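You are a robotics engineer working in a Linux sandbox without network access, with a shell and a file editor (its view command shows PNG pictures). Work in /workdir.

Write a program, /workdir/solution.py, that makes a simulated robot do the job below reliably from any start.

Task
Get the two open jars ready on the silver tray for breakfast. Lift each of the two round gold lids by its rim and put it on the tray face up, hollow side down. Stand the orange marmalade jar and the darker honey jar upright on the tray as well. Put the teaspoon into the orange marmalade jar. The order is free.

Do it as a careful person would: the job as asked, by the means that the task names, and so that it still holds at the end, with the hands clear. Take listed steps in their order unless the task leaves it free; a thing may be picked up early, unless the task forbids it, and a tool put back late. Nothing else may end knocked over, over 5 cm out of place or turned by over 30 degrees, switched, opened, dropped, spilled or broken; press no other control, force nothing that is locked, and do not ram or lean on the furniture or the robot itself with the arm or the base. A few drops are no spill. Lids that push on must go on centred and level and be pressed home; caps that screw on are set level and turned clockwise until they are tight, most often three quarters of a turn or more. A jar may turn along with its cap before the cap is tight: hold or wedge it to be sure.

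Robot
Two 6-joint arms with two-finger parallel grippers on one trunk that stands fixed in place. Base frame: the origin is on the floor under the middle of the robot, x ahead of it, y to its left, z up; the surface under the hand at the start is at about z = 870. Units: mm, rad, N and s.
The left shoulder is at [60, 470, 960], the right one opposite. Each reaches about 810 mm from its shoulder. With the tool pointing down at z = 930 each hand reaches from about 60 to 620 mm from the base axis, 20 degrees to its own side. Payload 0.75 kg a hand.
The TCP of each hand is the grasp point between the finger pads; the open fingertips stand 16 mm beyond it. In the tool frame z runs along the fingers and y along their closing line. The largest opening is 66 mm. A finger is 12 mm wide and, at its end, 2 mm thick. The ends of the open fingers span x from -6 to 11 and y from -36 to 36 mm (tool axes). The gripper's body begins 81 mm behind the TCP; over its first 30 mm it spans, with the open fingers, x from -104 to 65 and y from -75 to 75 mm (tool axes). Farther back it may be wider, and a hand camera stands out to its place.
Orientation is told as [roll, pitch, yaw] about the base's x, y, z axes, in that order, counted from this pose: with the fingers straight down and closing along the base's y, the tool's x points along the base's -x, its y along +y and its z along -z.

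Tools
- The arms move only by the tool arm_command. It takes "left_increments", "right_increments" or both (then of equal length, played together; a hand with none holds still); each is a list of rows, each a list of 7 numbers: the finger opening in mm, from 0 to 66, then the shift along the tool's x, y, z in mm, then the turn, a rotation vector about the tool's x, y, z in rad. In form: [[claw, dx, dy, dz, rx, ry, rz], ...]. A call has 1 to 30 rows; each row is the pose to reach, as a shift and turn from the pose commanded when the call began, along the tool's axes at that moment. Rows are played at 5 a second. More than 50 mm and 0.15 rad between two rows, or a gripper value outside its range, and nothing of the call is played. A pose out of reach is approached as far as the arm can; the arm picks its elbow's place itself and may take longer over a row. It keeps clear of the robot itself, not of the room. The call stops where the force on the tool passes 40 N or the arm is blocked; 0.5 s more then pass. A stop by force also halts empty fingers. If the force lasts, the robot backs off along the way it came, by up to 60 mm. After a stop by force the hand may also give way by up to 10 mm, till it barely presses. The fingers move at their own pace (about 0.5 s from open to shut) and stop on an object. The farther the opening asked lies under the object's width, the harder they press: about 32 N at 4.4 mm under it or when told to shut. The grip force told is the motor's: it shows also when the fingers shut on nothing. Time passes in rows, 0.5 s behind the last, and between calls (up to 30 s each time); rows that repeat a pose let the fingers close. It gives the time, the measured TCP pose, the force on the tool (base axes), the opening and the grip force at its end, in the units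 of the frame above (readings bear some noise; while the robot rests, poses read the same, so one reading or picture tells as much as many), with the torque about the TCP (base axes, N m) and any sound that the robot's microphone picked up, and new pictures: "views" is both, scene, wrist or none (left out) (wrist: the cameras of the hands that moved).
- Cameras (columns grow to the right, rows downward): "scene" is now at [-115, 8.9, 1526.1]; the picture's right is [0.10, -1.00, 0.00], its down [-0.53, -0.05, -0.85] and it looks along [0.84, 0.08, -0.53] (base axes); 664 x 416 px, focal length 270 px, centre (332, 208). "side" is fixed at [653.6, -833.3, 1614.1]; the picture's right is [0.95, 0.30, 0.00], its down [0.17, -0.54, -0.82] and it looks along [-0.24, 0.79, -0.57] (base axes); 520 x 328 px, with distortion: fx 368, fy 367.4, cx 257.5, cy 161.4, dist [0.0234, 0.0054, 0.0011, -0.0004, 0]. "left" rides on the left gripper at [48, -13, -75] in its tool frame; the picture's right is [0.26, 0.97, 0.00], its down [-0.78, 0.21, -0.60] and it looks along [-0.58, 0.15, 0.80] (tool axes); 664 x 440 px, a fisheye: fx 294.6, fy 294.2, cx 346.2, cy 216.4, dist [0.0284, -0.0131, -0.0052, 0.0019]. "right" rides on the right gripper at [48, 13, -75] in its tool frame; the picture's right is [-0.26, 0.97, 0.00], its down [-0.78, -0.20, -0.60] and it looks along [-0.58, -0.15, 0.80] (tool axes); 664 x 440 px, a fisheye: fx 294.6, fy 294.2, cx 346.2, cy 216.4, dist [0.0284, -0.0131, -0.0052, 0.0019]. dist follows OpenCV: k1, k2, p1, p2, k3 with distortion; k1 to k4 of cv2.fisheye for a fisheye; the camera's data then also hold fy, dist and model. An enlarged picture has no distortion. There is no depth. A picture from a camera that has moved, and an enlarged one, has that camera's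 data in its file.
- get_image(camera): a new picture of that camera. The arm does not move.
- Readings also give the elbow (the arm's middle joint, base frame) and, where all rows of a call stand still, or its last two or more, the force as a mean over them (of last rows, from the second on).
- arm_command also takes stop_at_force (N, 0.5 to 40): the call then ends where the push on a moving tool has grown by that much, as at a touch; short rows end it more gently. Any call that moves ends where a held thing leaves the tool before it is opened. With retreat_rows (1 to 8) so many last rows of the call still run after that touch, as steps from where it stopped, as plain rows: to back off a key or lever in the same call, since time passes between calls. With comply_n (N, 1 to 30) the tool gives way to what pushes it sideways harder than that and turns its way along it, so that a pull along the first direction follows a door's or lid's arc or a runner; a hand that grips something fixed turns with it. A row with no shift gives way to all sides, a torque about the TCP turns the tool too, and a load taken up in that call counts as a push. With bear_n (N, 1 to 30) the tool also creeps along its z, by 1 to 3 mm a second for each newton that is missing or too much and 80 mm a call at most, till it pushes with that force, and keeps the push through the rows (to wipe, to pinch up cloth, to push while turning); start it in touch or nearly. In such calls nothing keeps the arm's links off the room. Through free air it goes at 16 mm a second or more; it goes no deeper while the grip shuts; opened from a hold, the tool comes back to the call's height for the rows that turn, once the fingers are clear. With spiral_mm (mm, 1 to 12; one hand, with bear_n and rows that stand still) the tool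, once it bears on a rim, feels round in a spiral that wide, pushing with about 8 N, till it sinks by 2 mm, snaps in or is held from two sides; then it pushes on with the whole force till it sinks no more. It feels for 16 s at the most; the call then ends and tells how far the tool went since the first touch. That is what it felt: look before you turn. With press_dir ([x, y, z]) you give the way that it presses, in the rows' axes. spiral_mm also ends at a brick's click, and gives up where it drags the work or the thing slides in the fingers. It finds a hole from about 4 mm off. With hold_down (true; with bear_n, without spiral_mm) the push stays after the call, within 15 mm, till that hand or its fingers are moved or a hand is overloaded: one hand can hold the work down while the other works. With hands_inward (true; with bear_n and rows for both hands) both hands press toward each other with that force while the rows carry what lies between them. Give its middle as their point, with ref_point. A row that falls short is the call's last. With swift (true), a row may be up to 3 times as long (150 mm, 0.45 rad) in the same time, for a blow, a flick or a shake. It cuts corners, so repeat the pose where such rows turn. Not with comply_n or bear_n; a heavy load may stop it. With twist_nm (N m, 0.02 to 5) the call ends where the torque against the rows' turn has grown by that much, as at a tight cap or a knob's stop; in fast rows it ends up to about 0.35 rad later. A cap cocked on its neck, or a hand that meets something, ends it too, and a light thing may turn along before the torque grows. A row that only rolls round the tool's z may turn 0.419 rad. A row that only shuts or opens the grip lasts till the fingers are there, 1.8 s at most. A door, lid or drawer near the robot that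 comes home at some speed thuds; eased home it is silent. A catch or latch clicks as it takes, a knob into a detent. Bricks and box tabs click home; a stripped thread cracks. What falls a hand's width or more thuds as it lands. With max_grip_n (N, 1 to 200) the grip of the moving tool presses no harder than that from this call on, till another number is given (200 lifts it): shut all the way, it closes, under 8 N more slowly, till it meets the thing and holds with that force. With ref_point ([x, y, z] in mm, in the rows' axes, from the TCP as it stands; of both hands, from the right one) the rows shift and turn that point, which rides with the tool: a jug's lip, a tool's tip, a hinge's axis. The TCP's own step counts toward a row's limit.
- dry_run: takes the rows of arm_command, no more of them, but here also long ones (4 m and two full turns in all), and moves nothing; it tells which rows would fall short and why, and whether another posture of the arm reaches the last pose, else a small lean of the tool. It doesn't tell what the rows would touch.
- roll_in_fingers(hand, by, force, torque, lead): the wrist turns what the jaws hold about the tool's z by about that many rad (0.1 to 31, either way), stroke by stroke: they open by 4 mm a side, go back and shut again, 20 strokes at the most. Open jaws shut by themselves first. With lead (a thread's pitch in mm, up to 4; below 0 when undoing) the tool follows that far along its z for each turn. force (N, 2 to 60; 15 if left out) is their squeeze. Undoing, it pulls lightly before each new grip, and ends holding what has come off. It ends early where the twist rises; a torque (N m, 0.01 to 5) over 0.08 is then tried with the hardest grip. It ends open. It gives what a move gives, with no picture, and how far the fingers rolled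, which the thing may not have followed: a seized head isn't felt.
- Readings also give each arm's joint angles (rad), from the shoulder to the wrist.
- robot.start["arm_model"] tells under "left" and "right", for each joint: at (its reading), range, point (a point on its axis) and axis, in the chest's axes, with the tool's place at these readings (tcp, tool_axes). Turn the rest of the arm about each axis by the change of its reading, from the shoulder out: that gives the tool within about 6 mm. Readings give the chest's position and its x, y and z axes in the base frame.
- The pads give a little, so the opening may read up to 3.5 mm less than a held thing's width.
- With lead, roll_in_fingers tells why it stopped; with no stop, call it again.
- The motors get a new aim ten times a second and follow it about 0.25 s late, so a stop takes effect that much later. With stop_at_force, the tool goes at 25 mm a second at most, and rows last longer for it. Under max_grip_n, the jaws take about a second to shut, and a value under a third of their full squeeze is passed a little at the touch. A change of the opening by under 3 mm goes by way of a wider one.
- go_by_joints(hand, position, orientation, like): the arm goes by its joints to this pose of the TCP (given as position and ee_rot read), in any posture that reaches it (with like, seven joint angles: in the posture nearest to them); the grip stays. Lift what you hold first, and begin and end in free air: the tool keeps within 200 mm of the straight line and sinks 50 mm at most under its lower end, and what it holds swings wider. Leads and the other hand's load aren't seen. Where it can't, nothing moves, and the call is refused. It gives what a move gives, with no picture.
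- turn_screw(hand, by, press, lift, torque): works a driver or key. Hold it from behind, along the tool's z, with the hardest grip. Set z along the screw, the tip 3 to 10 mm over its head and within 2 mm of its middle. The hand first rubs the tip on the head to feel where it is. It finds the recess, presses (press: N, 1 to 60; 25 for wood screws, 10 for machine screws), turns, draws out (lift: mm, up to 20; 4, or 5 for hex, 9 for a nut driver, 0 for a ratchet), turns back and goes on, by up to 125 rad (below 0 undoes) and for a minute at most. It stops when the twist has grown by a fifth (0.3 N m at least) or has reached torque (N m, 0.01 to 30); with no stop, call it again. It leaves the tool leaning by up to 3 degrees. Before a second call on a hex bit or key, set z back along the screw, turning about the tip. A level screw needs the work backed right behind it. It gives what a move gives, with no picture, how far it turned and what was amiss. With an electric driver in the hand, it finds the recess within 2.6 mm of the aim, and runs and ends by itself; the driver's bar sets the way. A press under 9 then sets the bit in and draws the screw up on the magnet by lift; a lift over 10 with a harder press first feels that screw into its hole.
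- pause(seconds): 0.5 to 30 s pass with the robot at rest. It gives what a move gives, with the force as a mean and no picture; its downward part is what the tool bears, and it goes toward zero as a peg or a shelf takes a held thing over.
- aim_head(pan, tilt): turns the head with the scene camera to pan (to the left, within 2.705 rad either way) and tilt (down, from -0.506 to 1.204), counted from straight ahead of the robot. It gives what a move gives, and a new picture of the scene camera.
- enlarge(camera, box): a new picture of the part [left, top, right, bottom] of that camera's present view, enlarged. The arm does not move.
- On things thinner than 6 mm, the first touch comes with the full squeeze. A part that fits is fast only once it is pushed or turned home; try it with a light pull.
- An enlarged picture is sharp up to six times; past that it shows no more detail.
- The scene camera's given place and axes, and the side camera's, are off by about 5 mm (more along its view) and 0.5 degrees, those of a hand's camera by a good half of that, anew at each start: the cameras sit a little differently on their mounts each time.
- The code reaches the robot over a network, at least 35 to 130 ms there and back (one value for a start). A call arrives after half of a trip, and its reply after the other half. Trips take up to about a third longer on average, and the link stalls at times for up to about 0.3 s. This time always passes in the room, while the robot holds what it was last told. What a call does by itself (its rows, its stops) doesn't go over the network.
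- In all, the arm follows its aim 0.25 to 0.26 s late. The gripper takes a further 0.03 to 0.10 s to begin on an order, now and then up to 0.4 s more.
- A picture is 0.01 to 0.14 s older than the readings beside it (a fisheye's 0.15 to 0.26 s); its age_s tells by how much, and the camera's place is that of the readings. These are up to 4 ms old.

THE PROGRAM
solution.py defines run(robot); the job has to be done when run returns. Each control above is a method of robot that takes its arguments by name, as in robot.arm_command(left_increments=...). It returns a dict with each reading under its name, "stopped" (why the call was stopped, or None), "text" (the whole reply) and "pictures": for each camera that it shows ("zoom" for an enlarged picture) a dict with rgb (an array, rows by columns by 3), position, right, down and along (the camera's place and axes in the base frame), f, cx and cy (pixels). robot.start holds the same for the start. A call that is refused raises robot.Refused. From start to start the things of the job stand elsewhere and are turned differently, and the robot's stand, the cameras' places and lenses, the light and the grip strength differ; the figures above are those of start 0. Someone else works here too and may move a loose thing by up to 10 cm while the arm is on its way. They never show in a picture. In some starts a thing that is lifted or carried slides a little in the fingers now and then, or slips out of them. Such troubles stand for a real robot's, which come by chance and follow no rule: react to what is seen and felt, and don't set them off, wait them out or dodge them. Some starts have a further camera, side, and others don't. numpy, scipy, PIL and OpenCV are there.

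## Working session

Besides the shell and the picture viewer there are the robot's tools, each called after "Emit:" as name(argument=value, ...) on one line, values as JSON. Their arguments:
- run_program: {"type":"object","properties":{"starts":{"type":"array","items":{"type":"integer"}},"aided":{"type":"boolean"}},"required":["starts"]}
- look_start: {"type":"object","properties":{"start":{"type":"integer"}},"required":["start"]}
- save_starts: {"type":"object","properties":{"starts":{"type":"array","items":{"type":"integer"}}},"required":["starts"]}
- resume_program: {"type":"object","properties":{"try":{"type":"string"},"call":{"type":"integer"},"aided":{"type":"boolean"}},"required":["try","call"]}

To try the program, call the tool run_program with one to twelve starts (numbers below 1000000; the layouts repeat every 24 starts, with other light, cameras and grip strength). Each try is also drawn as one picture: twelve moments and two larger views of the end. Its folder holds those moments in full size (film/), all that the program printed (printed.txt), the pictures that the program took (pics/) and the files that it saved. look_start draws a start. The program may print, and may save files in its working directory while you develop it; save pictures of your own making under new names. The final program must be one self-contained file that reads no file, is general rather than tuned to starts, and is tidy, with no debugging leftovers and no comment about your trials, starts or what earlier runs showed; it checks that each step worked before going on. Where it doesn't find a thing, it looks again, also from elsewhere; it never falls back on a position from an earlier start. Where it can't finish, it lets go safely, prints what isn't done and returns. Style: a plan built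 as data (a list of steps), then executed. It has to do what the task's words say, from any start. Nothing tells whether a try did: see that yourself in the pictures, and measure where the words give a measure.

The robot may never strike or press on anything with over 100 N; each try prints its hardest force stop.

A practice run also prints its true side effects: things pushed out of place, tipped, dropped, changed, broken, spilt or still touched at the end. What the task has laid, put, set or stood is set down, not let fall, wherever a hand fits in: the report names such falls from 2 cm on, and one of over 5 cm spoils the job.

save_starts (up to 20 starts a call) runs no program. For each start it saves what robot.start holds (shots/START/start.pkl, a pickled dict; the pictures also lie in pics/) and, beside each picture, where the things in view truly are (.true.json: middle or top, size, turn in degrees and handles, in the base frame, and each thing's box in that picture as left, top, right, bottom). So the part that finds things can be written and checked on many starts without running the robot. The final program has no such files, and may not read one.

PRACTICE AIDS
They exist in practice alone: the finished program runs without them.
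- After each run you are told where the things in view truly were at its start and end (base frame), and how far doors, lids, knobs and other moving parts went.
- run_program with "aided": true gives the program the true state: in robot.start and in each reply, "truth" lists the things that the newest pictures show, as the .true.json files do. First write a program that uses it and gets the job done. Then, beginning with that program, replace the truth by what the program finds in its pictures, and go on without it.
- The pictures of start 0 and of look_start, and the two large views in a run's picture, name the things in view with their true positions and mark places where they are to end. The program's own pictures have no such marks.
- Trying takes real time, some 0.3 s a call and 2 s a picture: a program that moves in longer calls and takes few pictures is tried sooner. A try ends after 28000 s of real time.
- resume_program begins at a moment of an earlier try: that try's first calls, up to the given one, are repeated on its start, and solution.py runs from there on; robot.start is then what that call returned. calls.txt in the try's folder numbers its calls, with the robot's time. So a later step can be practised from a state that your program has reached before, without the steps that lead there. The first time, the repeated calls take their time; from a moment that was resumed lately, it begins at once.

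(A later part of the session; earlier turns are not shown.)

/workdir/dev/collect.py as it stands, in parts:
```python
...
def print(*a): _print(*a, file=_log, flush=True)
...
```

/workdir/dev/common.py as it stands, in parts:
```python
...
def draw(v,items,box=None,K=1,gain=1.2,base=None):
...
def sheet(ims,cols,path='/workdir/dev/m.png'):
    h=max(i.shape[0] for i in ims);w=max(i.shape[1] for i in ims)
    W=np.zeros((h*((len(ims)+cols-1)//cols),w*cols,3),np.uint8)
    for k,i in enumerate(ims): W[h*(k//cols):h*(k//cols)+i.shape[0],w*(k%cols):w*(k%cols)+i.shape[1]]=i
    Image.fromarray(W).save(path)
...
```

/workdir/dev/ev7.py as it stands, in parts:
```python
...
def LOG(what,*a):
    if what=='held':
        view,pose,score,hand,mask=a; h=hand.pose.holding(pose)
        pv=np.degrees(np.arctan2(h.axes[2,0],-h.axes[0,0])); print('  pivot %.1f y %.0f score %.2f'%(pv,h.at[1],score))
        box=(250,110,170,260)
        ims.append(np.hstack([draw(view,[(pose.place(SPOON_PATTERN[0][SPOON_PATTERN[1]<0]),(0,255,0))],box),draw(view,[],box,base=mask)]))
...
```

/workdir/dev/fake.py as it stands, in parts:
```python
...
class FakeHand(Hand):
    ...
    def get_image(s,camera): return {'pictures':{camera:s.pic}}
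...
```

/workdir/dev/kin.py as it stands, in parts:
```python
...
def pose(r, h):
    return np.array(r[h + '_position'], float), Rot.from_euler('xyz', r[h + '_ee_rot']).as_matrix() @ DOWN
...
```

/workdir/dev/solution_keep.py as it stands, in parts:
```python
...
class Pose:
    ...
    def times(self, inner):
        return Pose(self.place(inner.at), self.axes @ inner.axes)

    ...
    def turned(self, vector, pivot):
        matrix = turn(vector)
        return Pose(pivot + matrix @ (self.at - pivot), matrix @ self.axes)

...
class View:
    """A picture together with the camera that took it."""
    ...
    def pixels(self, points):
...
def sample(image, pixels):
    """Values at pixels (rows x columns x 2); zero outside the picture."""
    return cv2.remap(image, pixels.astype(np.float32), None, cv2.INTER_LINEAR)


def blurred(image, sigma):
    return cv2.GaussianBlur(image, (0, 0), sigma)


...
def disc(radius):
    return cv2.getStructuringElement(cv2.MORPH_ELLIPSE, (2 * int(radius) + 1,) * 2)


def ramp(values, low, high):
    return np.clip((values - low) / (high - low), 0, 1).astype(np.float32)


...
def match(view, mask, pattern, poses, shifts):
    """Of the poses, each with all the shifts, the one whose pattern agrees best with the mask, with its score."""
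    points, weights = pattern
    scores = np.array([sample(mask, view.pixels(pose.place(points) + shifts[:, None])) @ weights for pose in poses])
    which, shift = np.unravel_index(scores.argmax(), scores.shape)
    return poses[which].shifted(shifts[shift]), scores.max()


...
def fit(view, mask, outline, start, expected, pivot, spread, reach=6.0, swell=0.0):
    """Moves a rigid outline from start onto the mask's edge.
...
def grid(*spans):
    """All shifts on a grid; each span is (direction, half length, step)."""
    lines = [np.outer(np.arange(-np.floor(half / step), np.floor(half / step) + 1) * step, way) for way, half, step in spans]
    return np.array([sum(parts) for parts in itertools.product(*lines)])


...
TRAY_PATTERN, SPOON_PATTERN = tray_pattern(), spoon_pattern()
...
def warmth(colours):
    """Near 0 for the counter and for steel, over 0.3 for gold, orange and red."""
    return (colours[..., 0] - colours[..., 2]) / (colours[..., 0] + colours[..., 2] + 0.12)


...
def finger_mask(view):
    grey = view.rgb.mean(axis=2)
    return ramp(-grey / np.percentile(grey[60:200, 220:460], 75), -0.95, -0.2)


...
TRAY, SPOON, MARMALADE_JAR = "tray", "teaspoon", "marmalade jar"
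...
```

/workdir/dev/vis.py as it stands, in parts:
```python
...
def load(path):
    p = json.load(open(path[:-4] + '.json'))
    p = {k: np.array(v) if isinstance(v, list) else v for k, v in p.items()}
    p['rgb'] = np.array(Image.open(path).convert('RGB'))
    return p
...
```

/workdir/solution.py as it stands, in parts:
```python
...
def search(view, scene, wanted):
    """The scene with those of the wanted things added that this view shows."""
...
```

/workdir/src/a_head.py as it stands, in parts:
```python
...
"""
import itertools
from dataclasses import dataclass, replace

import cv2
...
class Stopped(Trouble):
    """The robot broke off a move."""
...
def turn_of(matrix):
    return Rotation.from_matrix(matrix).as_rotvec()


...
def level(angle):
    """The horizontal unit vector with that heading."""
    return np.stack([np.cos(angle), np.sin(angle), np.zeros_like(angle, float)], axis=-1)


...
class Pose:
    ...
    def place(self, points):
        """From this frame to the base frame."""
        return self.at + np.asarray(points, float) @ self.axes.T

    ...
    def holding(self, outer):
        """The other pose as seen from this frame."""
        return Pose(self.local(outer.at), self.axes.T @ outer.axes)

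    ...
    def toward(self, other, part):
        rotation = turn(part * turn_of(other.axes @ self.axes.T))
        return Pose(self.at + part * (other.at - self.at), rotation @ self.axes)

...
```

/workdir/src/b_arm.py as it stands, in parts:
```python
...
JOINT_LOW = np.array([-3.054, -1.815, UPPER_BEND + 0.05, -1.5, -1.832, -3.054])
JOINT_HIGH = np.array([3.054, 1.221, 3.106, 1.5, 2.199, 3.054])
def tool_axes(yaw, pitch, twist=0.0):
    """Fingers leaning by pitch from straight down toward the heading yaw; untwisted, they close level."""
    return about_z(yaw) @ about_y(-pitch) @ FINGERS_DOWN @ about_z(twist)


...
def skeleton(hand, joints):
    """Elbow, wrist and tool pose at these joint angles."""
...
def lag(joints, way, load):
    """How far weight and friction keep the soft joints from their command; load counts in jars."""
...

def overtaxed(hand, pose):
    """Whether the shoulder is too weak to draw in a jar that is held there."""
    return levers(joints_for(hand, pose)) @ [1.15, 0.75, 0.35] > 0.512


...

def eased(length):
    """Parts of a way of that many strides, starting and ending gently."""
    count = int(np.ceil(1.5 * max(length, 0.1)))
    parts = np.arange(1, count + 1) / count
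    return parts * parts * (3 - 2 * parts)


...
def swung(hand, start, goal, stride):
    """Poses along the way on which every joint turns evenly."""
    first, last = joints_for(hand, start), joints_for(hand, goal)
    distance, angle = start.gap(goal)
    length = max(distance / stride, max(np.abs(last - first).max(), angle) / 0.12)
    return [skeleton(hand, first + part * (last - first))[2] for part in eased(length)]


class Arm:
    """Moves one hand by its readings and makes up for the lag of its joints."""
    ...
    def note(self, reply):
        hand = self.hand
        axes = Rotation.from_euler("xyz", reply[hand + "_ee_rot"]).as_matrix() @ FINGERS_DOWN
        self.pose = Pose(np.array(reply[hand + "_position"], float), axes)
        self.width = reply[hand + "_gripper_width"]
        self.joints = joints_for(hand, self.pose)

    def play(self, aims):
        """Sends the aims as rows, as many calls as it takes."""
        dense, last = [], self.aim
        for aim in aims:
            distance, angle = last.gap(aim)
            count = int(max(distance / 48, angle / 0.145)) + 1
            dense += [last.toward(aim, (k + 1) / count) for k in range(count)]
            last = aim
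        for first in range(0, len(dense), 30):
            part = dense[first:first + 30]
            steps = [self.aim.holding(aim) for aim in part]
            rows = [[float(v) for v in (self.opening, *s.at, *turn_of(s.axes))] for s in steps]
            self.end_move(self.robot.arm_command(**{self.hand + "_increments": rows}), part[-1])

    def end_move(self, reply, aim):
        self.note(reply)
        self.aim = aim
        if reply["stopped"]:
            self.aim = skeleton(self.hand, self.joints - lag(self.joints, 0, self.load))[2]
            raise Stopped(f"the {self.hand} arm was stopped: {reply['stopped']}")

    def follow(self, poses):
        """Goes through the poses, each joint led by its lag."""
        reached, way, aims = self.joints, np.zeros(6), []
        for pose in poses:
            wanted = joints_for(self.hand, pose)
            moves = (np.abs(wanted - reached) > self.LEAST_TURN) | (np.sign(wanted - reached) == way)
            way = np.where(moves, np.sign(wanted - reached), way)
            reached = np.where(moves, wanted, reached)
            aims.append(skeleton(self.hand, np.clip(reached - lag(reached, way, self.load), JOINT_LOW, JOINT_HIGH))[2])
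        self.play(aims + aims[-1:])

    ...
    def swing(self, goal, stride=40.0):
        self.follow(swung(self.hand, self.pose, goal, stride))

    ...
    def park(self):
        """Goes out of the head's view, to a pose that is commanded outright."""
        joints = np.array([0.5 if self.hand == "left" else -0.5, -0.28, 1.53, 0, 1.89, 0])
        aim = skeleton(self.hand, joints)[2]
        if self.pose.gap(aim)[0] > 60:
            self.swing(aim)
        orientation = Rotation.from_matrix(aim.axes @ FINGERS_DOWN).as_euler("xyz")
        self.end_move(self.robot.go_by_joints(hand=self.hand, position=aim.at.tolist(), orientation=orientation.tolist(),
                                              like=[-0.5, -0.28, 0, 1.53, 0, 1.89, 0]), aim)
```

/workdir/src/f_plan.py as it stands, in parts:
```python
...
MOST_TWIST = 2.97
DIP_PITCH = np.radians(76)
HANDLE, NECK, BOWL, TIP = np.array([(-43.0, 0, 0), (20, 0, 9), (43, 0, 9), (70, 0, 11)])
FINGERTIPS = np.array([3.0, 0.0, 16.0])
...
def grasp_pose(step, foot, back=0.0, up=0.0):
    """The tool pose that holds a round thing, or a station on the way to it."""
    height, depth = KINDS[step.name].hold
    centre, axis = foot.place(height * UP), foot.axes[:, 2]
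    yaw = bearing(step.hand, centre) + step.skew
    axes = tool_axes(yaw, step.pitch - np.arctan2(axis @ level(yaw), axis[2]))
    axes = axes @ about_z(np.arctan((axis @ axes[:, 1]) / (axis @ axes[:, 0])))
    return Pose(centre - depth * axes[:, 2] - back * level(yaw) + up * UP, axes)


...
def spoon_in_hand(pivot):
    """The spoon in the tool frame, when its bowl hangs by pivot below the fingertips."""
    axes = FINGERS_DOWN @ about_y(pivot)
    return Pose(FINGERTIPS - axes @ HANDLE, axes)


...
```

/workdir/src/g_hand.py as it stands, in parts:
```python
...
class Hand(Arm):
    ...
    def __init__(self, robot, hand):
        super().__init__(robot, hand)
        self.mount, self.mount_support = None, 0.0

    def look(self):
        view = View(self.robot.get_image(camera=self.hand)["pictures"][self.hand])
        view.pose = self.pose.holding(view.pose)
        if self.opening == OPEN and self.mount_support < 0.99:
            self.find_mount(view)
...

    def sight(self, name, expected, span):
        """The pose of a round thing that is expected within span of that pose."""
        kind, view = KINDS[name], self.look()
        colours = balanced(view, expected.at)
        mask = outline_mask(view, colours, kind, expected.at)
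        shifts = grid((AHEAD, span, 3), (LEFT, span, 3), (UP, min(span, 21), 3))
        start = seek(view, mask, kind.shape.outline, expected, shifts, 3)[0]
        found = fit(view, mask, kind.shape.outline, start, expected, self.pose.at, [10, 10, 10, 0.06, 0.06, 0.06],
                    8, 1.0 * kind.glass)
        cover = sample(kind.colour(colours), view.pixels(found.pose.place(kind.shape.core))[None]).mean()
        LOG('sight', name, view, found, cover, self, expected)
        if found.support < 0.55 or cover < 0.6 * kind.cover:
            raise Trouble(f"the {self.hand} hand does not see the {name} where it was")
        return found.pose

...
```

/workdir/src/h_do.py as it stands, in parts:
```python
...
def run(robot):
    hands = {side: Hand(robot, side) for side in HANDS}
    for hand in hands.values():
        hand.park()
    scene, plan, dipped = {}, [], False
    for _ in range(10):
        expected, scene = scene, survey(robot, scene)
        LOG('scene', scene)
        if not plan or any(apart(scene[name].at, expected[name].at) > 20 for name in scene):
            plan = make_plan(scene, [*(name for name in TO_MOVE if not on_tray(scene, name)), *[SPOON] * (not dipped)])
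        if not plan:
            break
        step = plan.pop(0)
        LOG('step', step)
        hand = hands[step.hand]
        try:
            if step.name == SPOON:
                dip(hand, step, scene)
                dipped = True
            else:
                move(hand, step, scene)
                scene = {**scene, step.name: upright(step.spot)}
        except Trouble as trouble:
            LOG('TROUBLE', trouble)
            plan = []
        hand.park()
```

```bash
cd /workdir && cat src/a_head.py src/b_arm.py > solution.py && cat >> solution.py <<'EOF'
def LOG(*a): pass
def run(robot):
    arm = Arm(robot, "left"); arm.park()
    first = True
    for tw in (0, 2.97, -2.97):
        q0 = np.array([-0.5, 0.2, 1.4, 0, 0.12, tw])
        arm.play(swung("left", arm.aim, skeleton("left", np.array([-0.5, 0.2, 1.4, 0, 0.5, tw]))[2], 40) + [skeleton("left", q0 + [0,0,0,0,0.3,0])[2], skeleton("left", q0 + [0,0,0,0,0.15,0])[2], skeleton("left", q0)[2]])
        for step, gap, tame in ((0.01, 0, 0), (0.01, 0.02, 0), (0.03, 0, 0), (0.01, 0.02, 1), (0.01, 0.04, 0)):
            out = []
            for s in (0, 0.001, -0.001, 0.003, -0.003, 0.008, -0.008, 0.02, -0.02, 0.05, -0.05):
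                rows = []
                for b in np.arange(0.11, -0.12, -step):
                    if abs(b) < gap: b = np.copysign(gap, b)
                    ss = np.clip(s, -0.15 * abs(b), 0.15 * abs(b)) if tame else s
                    p = arm.aim.holding(skeleton("left", np.array([-0.5, 0.2, 1.4 + 0.12 - b, ss, b, tw]))[2])
                    rows.append([66.0, *map(float, p.at), *map(float, turn_of(p.axes))])
                r = robot.dry_run(left_increments=rows)
                t = r["text"]
                if first or ("short" in t and first is False):
                    print(t[:600]); first = None if "short by" in t else False
                import re
                m = re.search(r"row (\d+).*?short by ([\d.]+) mm and ([\d.]+)", t)
                out.append("%s:%s" % (s, "ok" if not m else "r%s/%s/%s" % m.groups()))
            print(tw, step, gap, tame, *out)
EOF
```

```text
(no output)
```

Emit:
run_program(starts=[0])

```text
start 0: the program ran to its end; ended at 46 s after 173 calls; force stops 0; side effects: none; picture: runs/023_start0/film.png
truly, at the start (base frame, mm): lid middle [470.0, 356.0, 877.0], turned -180.0 degrees; baking tray middle [560.0, 96.0, 879.0], turned -90.0 degrees; lid middle [470.0, -164.0, 877.0], turned -180.0 degrees; honey jar middle [660.0, -283.0, 918.0], turned -17.0 degrees; orange marmalade jar middle [702.0, 359.0, 921.0], turned 30.0 degrees; teaspoon middle [361.0, 286.0, 877.0], turned -111.0 degrees; hob power key middle [399.0, -775.0, 874.0], slid to -0.0 (shut 0.0, open 2.0)
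truly, at the end (base frame, mm): lid middle [470.0, 356.0, 877.0], turned -180.0 degrees; baking tray middle [560.0, 96.0, 879.0], turned -90.0 degrees; lid middle [470.0, -164.0, 877.0], turned -180.0 degrees; honey jar middle [660.0, -283.0, 918.0], turned -17.0 degrees; orange marmalade jar middle [702.0, 359.0, 921.0], turned 30.0 degrees; teaspoon middle [361.0, 286.0, 877.0], turned -111.0 degrees; red cup middle [850.0, 146.0, 940.0], turned -180.0 degrees; hob power key middle [399.0, -775.0, 874.0], slid to -0.0 (shut 0.0, open 2.0)
truly, parts that move: hob power key slides from 0 (shut) to 2 (open) mm: -0 at the start, -0 to -0 on the way, -0 at the end
every row is in reach
left hand would fall short: row 15 (row 15: the arm can't take that pose from this posture; short by 4.0 mm and 0.0 rad; another posture of the arm reaches the last pose)
0 0.01 0 0 0:ok 0.001:ok -0.001:ok 0.003:ok -0.003:ok 0.008:r15/4.0/0.0 -0.008:ok 0.02:ok -0.02:ok 0.05:ok -0.05:ok
0 0.01 0.02 0 0:ok 0.001:ok -0.001:ok 0.003:ok -0.003:ok 0.008:ok -0.008:ok 0.02:r13/9.0/0.0 -0.02:r13/9.0/0.0 0.05:r13/7.0/0.0 -0.05:r13/7.0/0.0
0 0.03 0 0 0:ok 0.001:ok -0.001:ok 0.003:ok -0.003:ok 0.008:ok -0.008:ok 0.02:r5/7.0/0.0 -0.02:r5/6.0/0.0 0.05:ok -0.05:ok
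0 0.01 0.02 1 0:ok 0.001:ok -0.001:ok 0.003:ok -0.003:ok 0.008:ok -0.008:ok 0.02:ok -0.02:ok 0.05:ok -0.05:ok
0 0.01 0.04 0 0:ok 0.001:ok -0.001:ok 0.003:ok -0.003:ok 0.008:r13/12.0/0.0 -0.008:r13/9.0/0.0 0.02:r13/18.0/0.0 -0.02:r13/18.0/0.0 0.05:r13/18.0/0.0 -0.05:r13/18.0/0.0
2.97 0.01 0 0 0:ok 0.001:ok -0.001:ok 0.003:ok -0.003:ok 0.008:ok -0.008:ok 0.02:r13/3.0/0.017 -0.02:ok 0.05:r1/4.0/0.035 -0.05:ok
2.97 0.01 0.02 0 0:ok 0.001:ok -0.001:ok 0.003:ok -0.003:ok 0.008:ok -0.008:ok 0.02:r13/12.0/0.017 -0.02:r13/9.0/0.0 0.05:r1/4.0/0.035 -0.05:r13/7.0/0.0
2.97 0.03 0 0 0:ok 0.001:ok -0.001:ok 0.003:ok -0.003:ok 0.008:ok -0.008:ok 0.02:r5/8.0/0.017 -0.02:r5/6.0/0.0 0.05:r1/4.0/0.035 -0.05:ok
2.97 0.01 0.02 1 0:ok 0.001:ok -0.001:ok 0.003:ok -0.003:ok 0.008:ok -0.008:ok 0.02:ok -0.02:ok 0.05:ok -0.05:ok
2.97 0.01 0.04 0 0:ok 0.001:ok -0.001:ok 0.003:ok -0.003:ok 0.008:ok -0.008:r13/10.0/0.0 0.02:ok -0.02:r13/18.0/0.0 0.05:r1/4.0/0.035 -0.05:r13/19.0/0.0
-2.97 0.01 0 0 0:ok 0.001:ok -0.001:ok 0.003:ok -0.003:ok 0.008:ok -0.008:ok 0.02:ok -0.02:r13/3.0/0.017 0.05:ok -0.05:r1/4.0/0.035
-2.97 0.01 0.02 0 0:ok 0.001:ok -0.001:ok 0.003:ok -0.003:ok 0.008:ok -0.008:ok 0.02:r13/9.0/0.0 -0.02:r13/8.0/0.017 0.05:r13/7.0/0.0 -0.05:r1/4.0/0.035
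-2.97 0.03 0 0 0:ok 0.001:ok -0.001:ok 0.003:ok -0.003:ok 0.008:ok -0.008:ok 0.02:r5/7.0/0.0 -0.02:r5/4.0/0.017 0.05:ok -0.05:r1/4.0/0.035
-2.97 0.01 0.02 1 0:ok 0.001:ok -0.001:ok 0.003:ok -0.003:ok 0.008:ok -0.008:ok 0.02:ok -0.02:ok 0.05:ok -0.05:ok
-2.97 0.01 0.04 0 0:ok 0.001:ok -0.001:ok 0.003:ok -0.003:ok 0.008:r13/15.0/0.0 -0.008:ok 0.02:r13/18.0/0.0 -0.02:ok 0.05:r13/19.0/0.0 -0.05:r1/4.0/0.035
```

```bash
cd /workdir && python - <<'EOF'
import re
def sub(path, a, b):
    s=open(path).read(); assert s.count(a)==1,(path,a,s.count(a)); open(path,'w').write(s.replace(a,b))
sub('src/a_head.py','import itertools\n','import itertools\nimport re\n')
sub('src/b_arm.py','''def overtaxed(hand, pose):''','''def playable(joints):
    """The joints within their ranges; a nearly straight wrist is kept in the arm's plane, or it would have to flip."""
    joints = np.clip(joints, JOINT_LOW, JOINT_HIGH)
    if abs(joints[3]) < 0.06:
        bend = max(abs(joints[4]), 0.015)
        joints[3:5] = np.clip(joints[3], -0.1 * bend, 0.1 * bend), np.copysign(bend, joints[4])
    return joints


def overtaxed(hand, pose):''')
sub('src/b_arm.py','''            aims.append(skeleton(self.hand, np.clip(reached - lag(reached, way, self.load), JOINT_LOW, JOINT_HIGH))[2])''',
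'''            aims.append(skeleton(self.hand, playable(reached - lag(reached, way, self.load)))[2])''')
sub('src/b_arm.py','''            self.end_move(self.robot.arm_command(**{self.hand + "_increments": rows}), part[-1])

    def end_move(self, reply, aim):
        self.note(reply)
        self.aim = aim
        if reply["stopped"]:
            self.aim = skeleton(self.hand, self.joints - lag(self.joints, 0, self.load))[2]
            raise Stopped(f"the {self.hand} arm was stopped: {reply['stopped']}")
''','''            self.end_move(self.robot.arm_command(**{self.hand + "_increments": rows}), part)

    def end_move(self, reply, aims):
        """Keeps track of the pose that the robot takes as commanded, also where it broke off."""
        self.note(reply)
        aims = [self.aim, *aims]
        self.aim = aims[-1]
        short = re.search(r"out of reach.*?row (\\d+).*?short by ([\\d.]+) mm", reply["text"])
        if reply["stopped"]:
            self.aim = skeleton(self.hand, self.joints - lag(self.joints, 0, self.load))[2]
            raise Stopped(f"the {self.hand} arm was stopped: {reply['stopped']}")
        if short:
            before, missed = aims[int(short[1]) - 1:][:2]
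            self.aim = missed.toward(before, min(float(short[2]) / (missed.gap(before)[0] + 1e-3), 1))
            raise Stopped(f"the {self.hand} arm fell short of its goal")
''')
sub('src/b_arm.py','like=[-0.5, -0.28, 0, 1.53, 0, 1.89, 0]), aim)','like=[-0.5, -0.28, 0, 1.53, 0, 1.89, 0]), [aim])')
sub('src/f_plan.py','''    axes = tool_axes(yaw, step.pitch - np.arctan2(axis @ level(yaw), axis[2]))''',
'''    pitch = min(step.pitch, LOOKING_PITCH) if back > 40 else step.pitch
    axes = tool_axes(yaw, pitch - np.arctan2(axis @ level(yaw), axis[2]))''')
sub('src/f_plan.py','DIP_PITCH = np.radians(76)','LOOKING_PITCH, DIP_PITCH = np.radians([45, 76])')
sub('src/g_hand.py','''        self.mount, self.mount_support = None, 0.0

    def look(self):
        view = View(self.robot.get_image(camera=self.hand)["pictures"][self.hand])
''','''        self.mount, self.mount_support = None, 0.0
        self.look(robot.start)

    def look(self, reply=None):
        view = View((reply or self.robot.get_image(camera=self.hand))["pictures"][self.hand])
''')
sub('src/g_hand.py','''        found = fit(view, mask, kind.shape.outline, start, expected, self.pose.at, [10, 10, 10, 0.06, 0.06, 0.06],
                    8, 1.0 * kind.glass)
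        cover = sample(kind.colour(colours), view.pixels(found.pose.place(kind.shape.core))[None]).mean()
        LOG('sight', name, view, found, cover, self, expected)
        if found.support < 0.55 or cover < 0.6 * kind.cover:
''','''        spread = np.repeat([10, 0.06], 3) * min(span / 18, 1)
        found = fit(view, mask, kind.shape.outline, start, expected, self.pose.at, spread, 8, 1.0 * kind.glass)
        core = view.pixels(found.pose.place(kind.shape.core))[None]
        cover = sample(kind.colour(colours), core).sum() / max(sample(view.usable, core).sum(), 1)
        LOG('sight', name, view, found, cover, self, expected)
        against_room = view.pose.axes[2, 2] > -0.05
        coloured = span < 18 or cover > 0.6 * kind.cover
        if found.support < (0.4 if against_room else 0.55 if coloured else 0.8):
''')
EOF
grep -n "go_by_joints" -A3 src/b_arm.py | head; grep -h "go_by_joints" -m2 runs/021_start4/calls.txt; ls runs/021_start4/pics | head -20; ls runs/0*/p*.pkl
```

```text
224:        self.end_move(self.robot.go_by_joints(hand=self.hand, position=aim.at.tolist(), orientation=orientation.tolist(),
225-                                              like=[-0.5, -0.28, 0, 1.53, 0, 1.89, 0]), [aim])
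226-
227-
2 5.6 s go_by_joints
4 11.1 s go_by_joints
000_left.json
000_left.png
000_right.json
000_right.png
000_scene.json
000_scene.png
000_side.json
000_side.png
007_scene.json
007_scene.png
008_zoom.json
008_zoom.png
009_zoom.json
009_zoom.png
013_left.json
013_left.png
015_left.json
015_left.png
018_left.json
018_left.png
runs/020_start0/p029.pkl
runs/021_start3/p209.pkl
runs/021_start4/p207.pkl
runs/021_start5/p147.pkl
runs/021_start6/p174.pkl
runs/021_start7/p151.pkl
```

```bash
cd /workdir && python - <<'EOF'
def sub(path, a, b):
    s=open(path).read(); assert s.count(a)==1,(path,a,s.count(a)); open(path,'w').write(s.replace(a,b))
sub('src/b_arm.py','''        joints = np.array([0.5 if self.hand == "left" else -0.5, -0.28, 1.53, 0, 1.89, 0])
        aim = skeleton(self.hand, joints)[2]
''','''        aim = resting(self.hand, 0.5)
''')
sub('src/b_arm.py','''def eased(length):''','''def resting(hand, outward):
    """A pose high over the counter's front edge, with the arm swung outward by that angle."""
    return skeleton(hand, np.array([outward if hand == "left" else -outward, -0.28, 1.53, 0, 1.89, 0]))[2]


def eased(length):''')
sub('src/g_hand.py','''    def sight(self, name, expected, span):''','''    def calibrate(self):
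        """Looks at the fingertips against other parts of the counter till the camera's mount is known."""
        for outward in (-0.3, -0.55, -0.8):
            if not self.mount:
                self.swing(resting(self.hand, outward))
                self.look()

    def sight(self, name, expected, span):''')
sub('src/h_do.py','''        try:
            if step.name == SPOON:''','''        try:
            hand.calibrate()
            if step.name == SPOON:''')
EOF
cat > dev/ev9.py <<'EOF'
exec(open('/workdir/dev/common.py').read())
def pair(f):
    d=pickle.load(open(f,'rb')); vs=[]
    for k,p in (('a','pa'),('b','pb')):
        v=View(dict(rgb=d[k],f=d['cam'][0][0],fy=d['cam'][0][1],cx=d['cam'][1][0],cy=d['cam'][1][1],model='fisheye',dist=d['cam'][2],right=[1,0,0],down=[0,1,0],along=[0,0,1],position=[0,0,0]),Pose(*d[p])); vs.append(v)
    return vs[0],vs[1],Pose(*d['tool']),d
if __name__=='__main__':
  ims=[]
  for f in sorted(glob.glob('runs/0*/p*.pkl')):
    a,b,tool,d=pair(f); t=d['truth']['teaspoon']; print(f,d['hand'],t['tilt'],t['centre'],t['foot_top_z'],'cam moved',a.pose.gap(b.pose), 'pitch',np.degrees(np.arccos(-tool.axes[2,2])))
    box=(230,60,220,320)
    line=[(tool.times(spoon_in_hand(np.radians(p))).place([TIP,NECK]),c) for p,c in ((-10,(255,0,0)),(0,(0,255,0)),(10,(0,0,255)),(20,(255,0,255)))]
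    ims.append(np.vstack([draw(a,[],box,1.3),draw(b,line,box,1.3)]))
  sheet(ims,6)
EOF
python dev/ev9.py
```

```text
runs/020_start0/p029.pkl left 80 [621.0, 88.0, 1083.0] [1012.0, 1155.0] cam moved (np.float64(2.0452158857571465), np.float64(0.004331381666323642)) pitch 76.09644963377521
runs/021_start3/p209.pkl right 81 [652.0, -272.0, 1087.0] [1016.0, 1158.0] cam moved (np.float64(2.3642689372235743), np.float64(0.007144135168786132)) pitch 76.19854961028956
runs/021_start4/p207.pkl left 72 [528.0, -77.0, 1084.0] [1015.0, 1153.0] cam moved (np.float64(4.453833922135854), np.float64(0.009486829778693653)) pitch 75.86296211631075
runs/021_start5/p147.pkl right 73 [563.0, 11.0, 1085.0] [1015.0, 1154.0] cam moved (np.float64(2.8728147843596954), np.float64(0.006435748915147962)) pitch 75.82383665836188
runs/021_start6/p174.pkl left 77 [562.0, -19.0, 1082.0] [1011.0, 1153.0] cam moved (np.float64(3.9270680342625663), np.float64(0.005120957451457692)) pitch 75.96431846012086
runs/021_start7/p151.pkl left 75 [584.0, -63.0, 1082.0] [1012.0, 1153.0] cam moved (np.float64(1.3660379420202096), np.float64(0.005264784826036713)) pitch 75.93903978265746
```

View /workdir/dev/m.png

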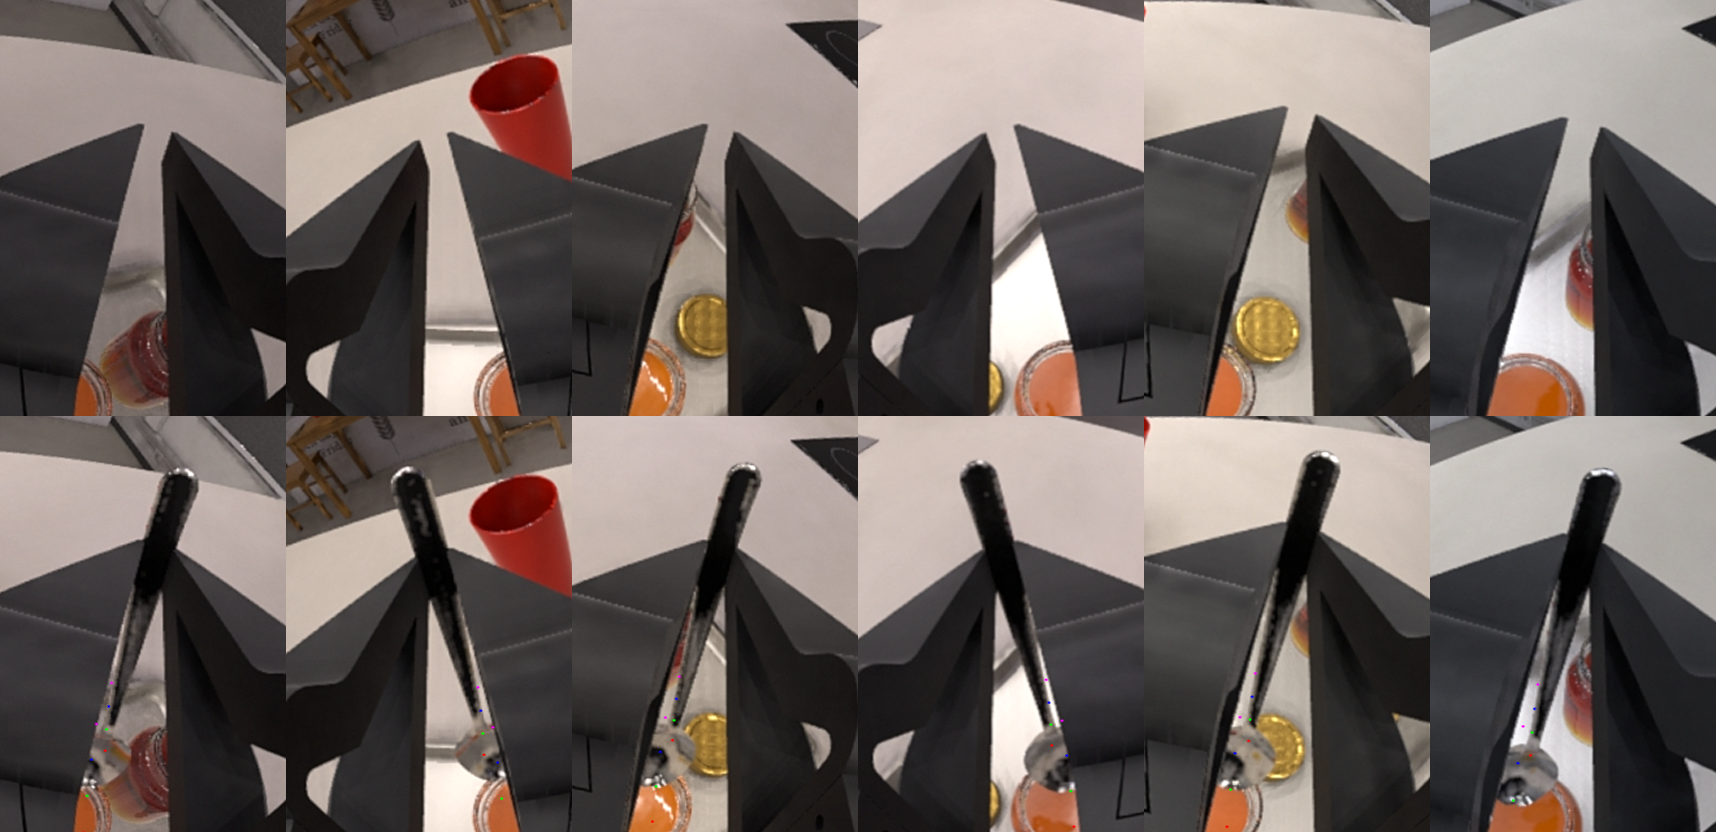

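```bash
cd /workdir && cat > dev/ev10.py <<'EOF'
exec(open('/workdir/dev/ev9.py').read().split("if __name__")[0])
def changed(before, view, slack=3):
    """What the view shows that the earlier one does not, within a few pixels."""
    old, new = (blurred(v.rgb, 1.0) for v in (before, view))
    old *= np.median(new / (old + 1e-3), axis=(0, 1))
    low, high = cv2.erode(old, disc(slack)), cv2.dilate(old, disc(slack))
    return ramp(np.maximum(low - new, new - high).max(axis=2) / (old.mean(axis=2) + 30), 0.04, 0.15)
ims=[]
for f in sorted(glob.glob('runs/0*/p*.pkl')):
    a,b,tool,d=pair(f); t=d['truth']['teaspoon']
    t0=time.time()
    mask=cv2.morphologyEx(changed(a,b),cv2.MORPH_CLOSE,disc(4))
    hidden=cv2.dilate(ramp(finger_mask(a),0.6,0.8)*ramp(-warmth(a.rgb/255),-0.25,-0.15),disc(2))
    mask=(2*mask-1)*(1-hidden)
    mask=blurred(mask,1.0)
    piv=np.radians(np.arange(-12,31,1.5)); 
    res=[]
    for p in piv:
        poses=[tool.times(spoon_in_hand(p).turned(np.array([0,0,y]),FINGERTIPS)) for y in (-.06,-.03,0,.03,.06)]
        sh=grid((poses[2].axes[:,0],12,3),(tool.axes[:,1],2,1))
        res.append(match(b,mask,SPOON_PATTERN,poses,sh))
    sc=np.array([r[1] for r in res]); k=sc.argmax(); pose=res[k][0]; h=tool.holding(pose)
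    print(f[5:15],'tilt',t['tilt'],'pivot %.1f'%np.degrees(piv[k]),'tip',h.place(TIP),'handle',h.place(HANDLE),(sc*100).round().astype(int),'%.1fs'%(time.time()-t0))
    box=(230,60,220,320); it=[(pose.place(SPOON_PATTERN[0][SPOON_PATTERN[1]<0]),(0,255,0))]
    ims.append(np.vstack([draw(b,it,box,1.1),draw(b,it,box,1.1,base=mask/2+.5)]))
sheet(ims,6)
EOF
python dev/ev10.py
```

```text
020_start0 tilt 80 pivot 3.0 tip [-113.4    1.    11.1] handle [ 0.   1.  16.2] [ 82  85  87  88  90  93  96 100 104 109 112 110 102  97  95  93  97 101 101 101  99 105 106 106 107 107 106 105 104] 0.2s
021_start3 tilt 81 pivot 6.0 tip [-113.5   -3.4   17.2] handle [ 0.  -0.  16.3] [ 81  82  83  85  87  91  94  98 102 105 108 113 116 113 102  96  95  98  99  97  96  95  95  98  98  97  97  97  97] 0.2s
021_start4 tilt 72 pivot -1.5 tip [-106.7   -0.     2.1] handle [ 6.  -0.  16.1] [ 95  95  95  94  95 104 111 115 115 109 103 100  98  94  90  92  99 105 106 102  98 104 105 105 104 103 101 100  97] 0.2s
021_start5 tilt 73 pivot -1.5 tip [-106.7    0.     2.1] handle [ 6.   0.  16.1] [ 99 101 104 109 112 118 122 125 122 117 111 108 106 102 103 103 102 102  99 101  99 101 102 101  99  96  95  97  96] 0.2s
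021_start6 tilt 77 pivot 0.0 tip [-110.    0.    5.] handle [ 3.  0. 16.] [ 96 100 104 107 110 114 117 123 125 123 114 108 105 106 107 106 104 102 101 103 101  98 101 102 102 105 106 106 105] 0.2s
021_start7 tilt 75 pivot -1.5 tip [-112.7    1.     2. ] handle [ 0.   1.  15.9] [101 105 109 112 116 119 124 128 126 116 109 107 103 101  99  97  96  95  94  94  98  97  97  98  99  98  96  94  91] 0.2s
```

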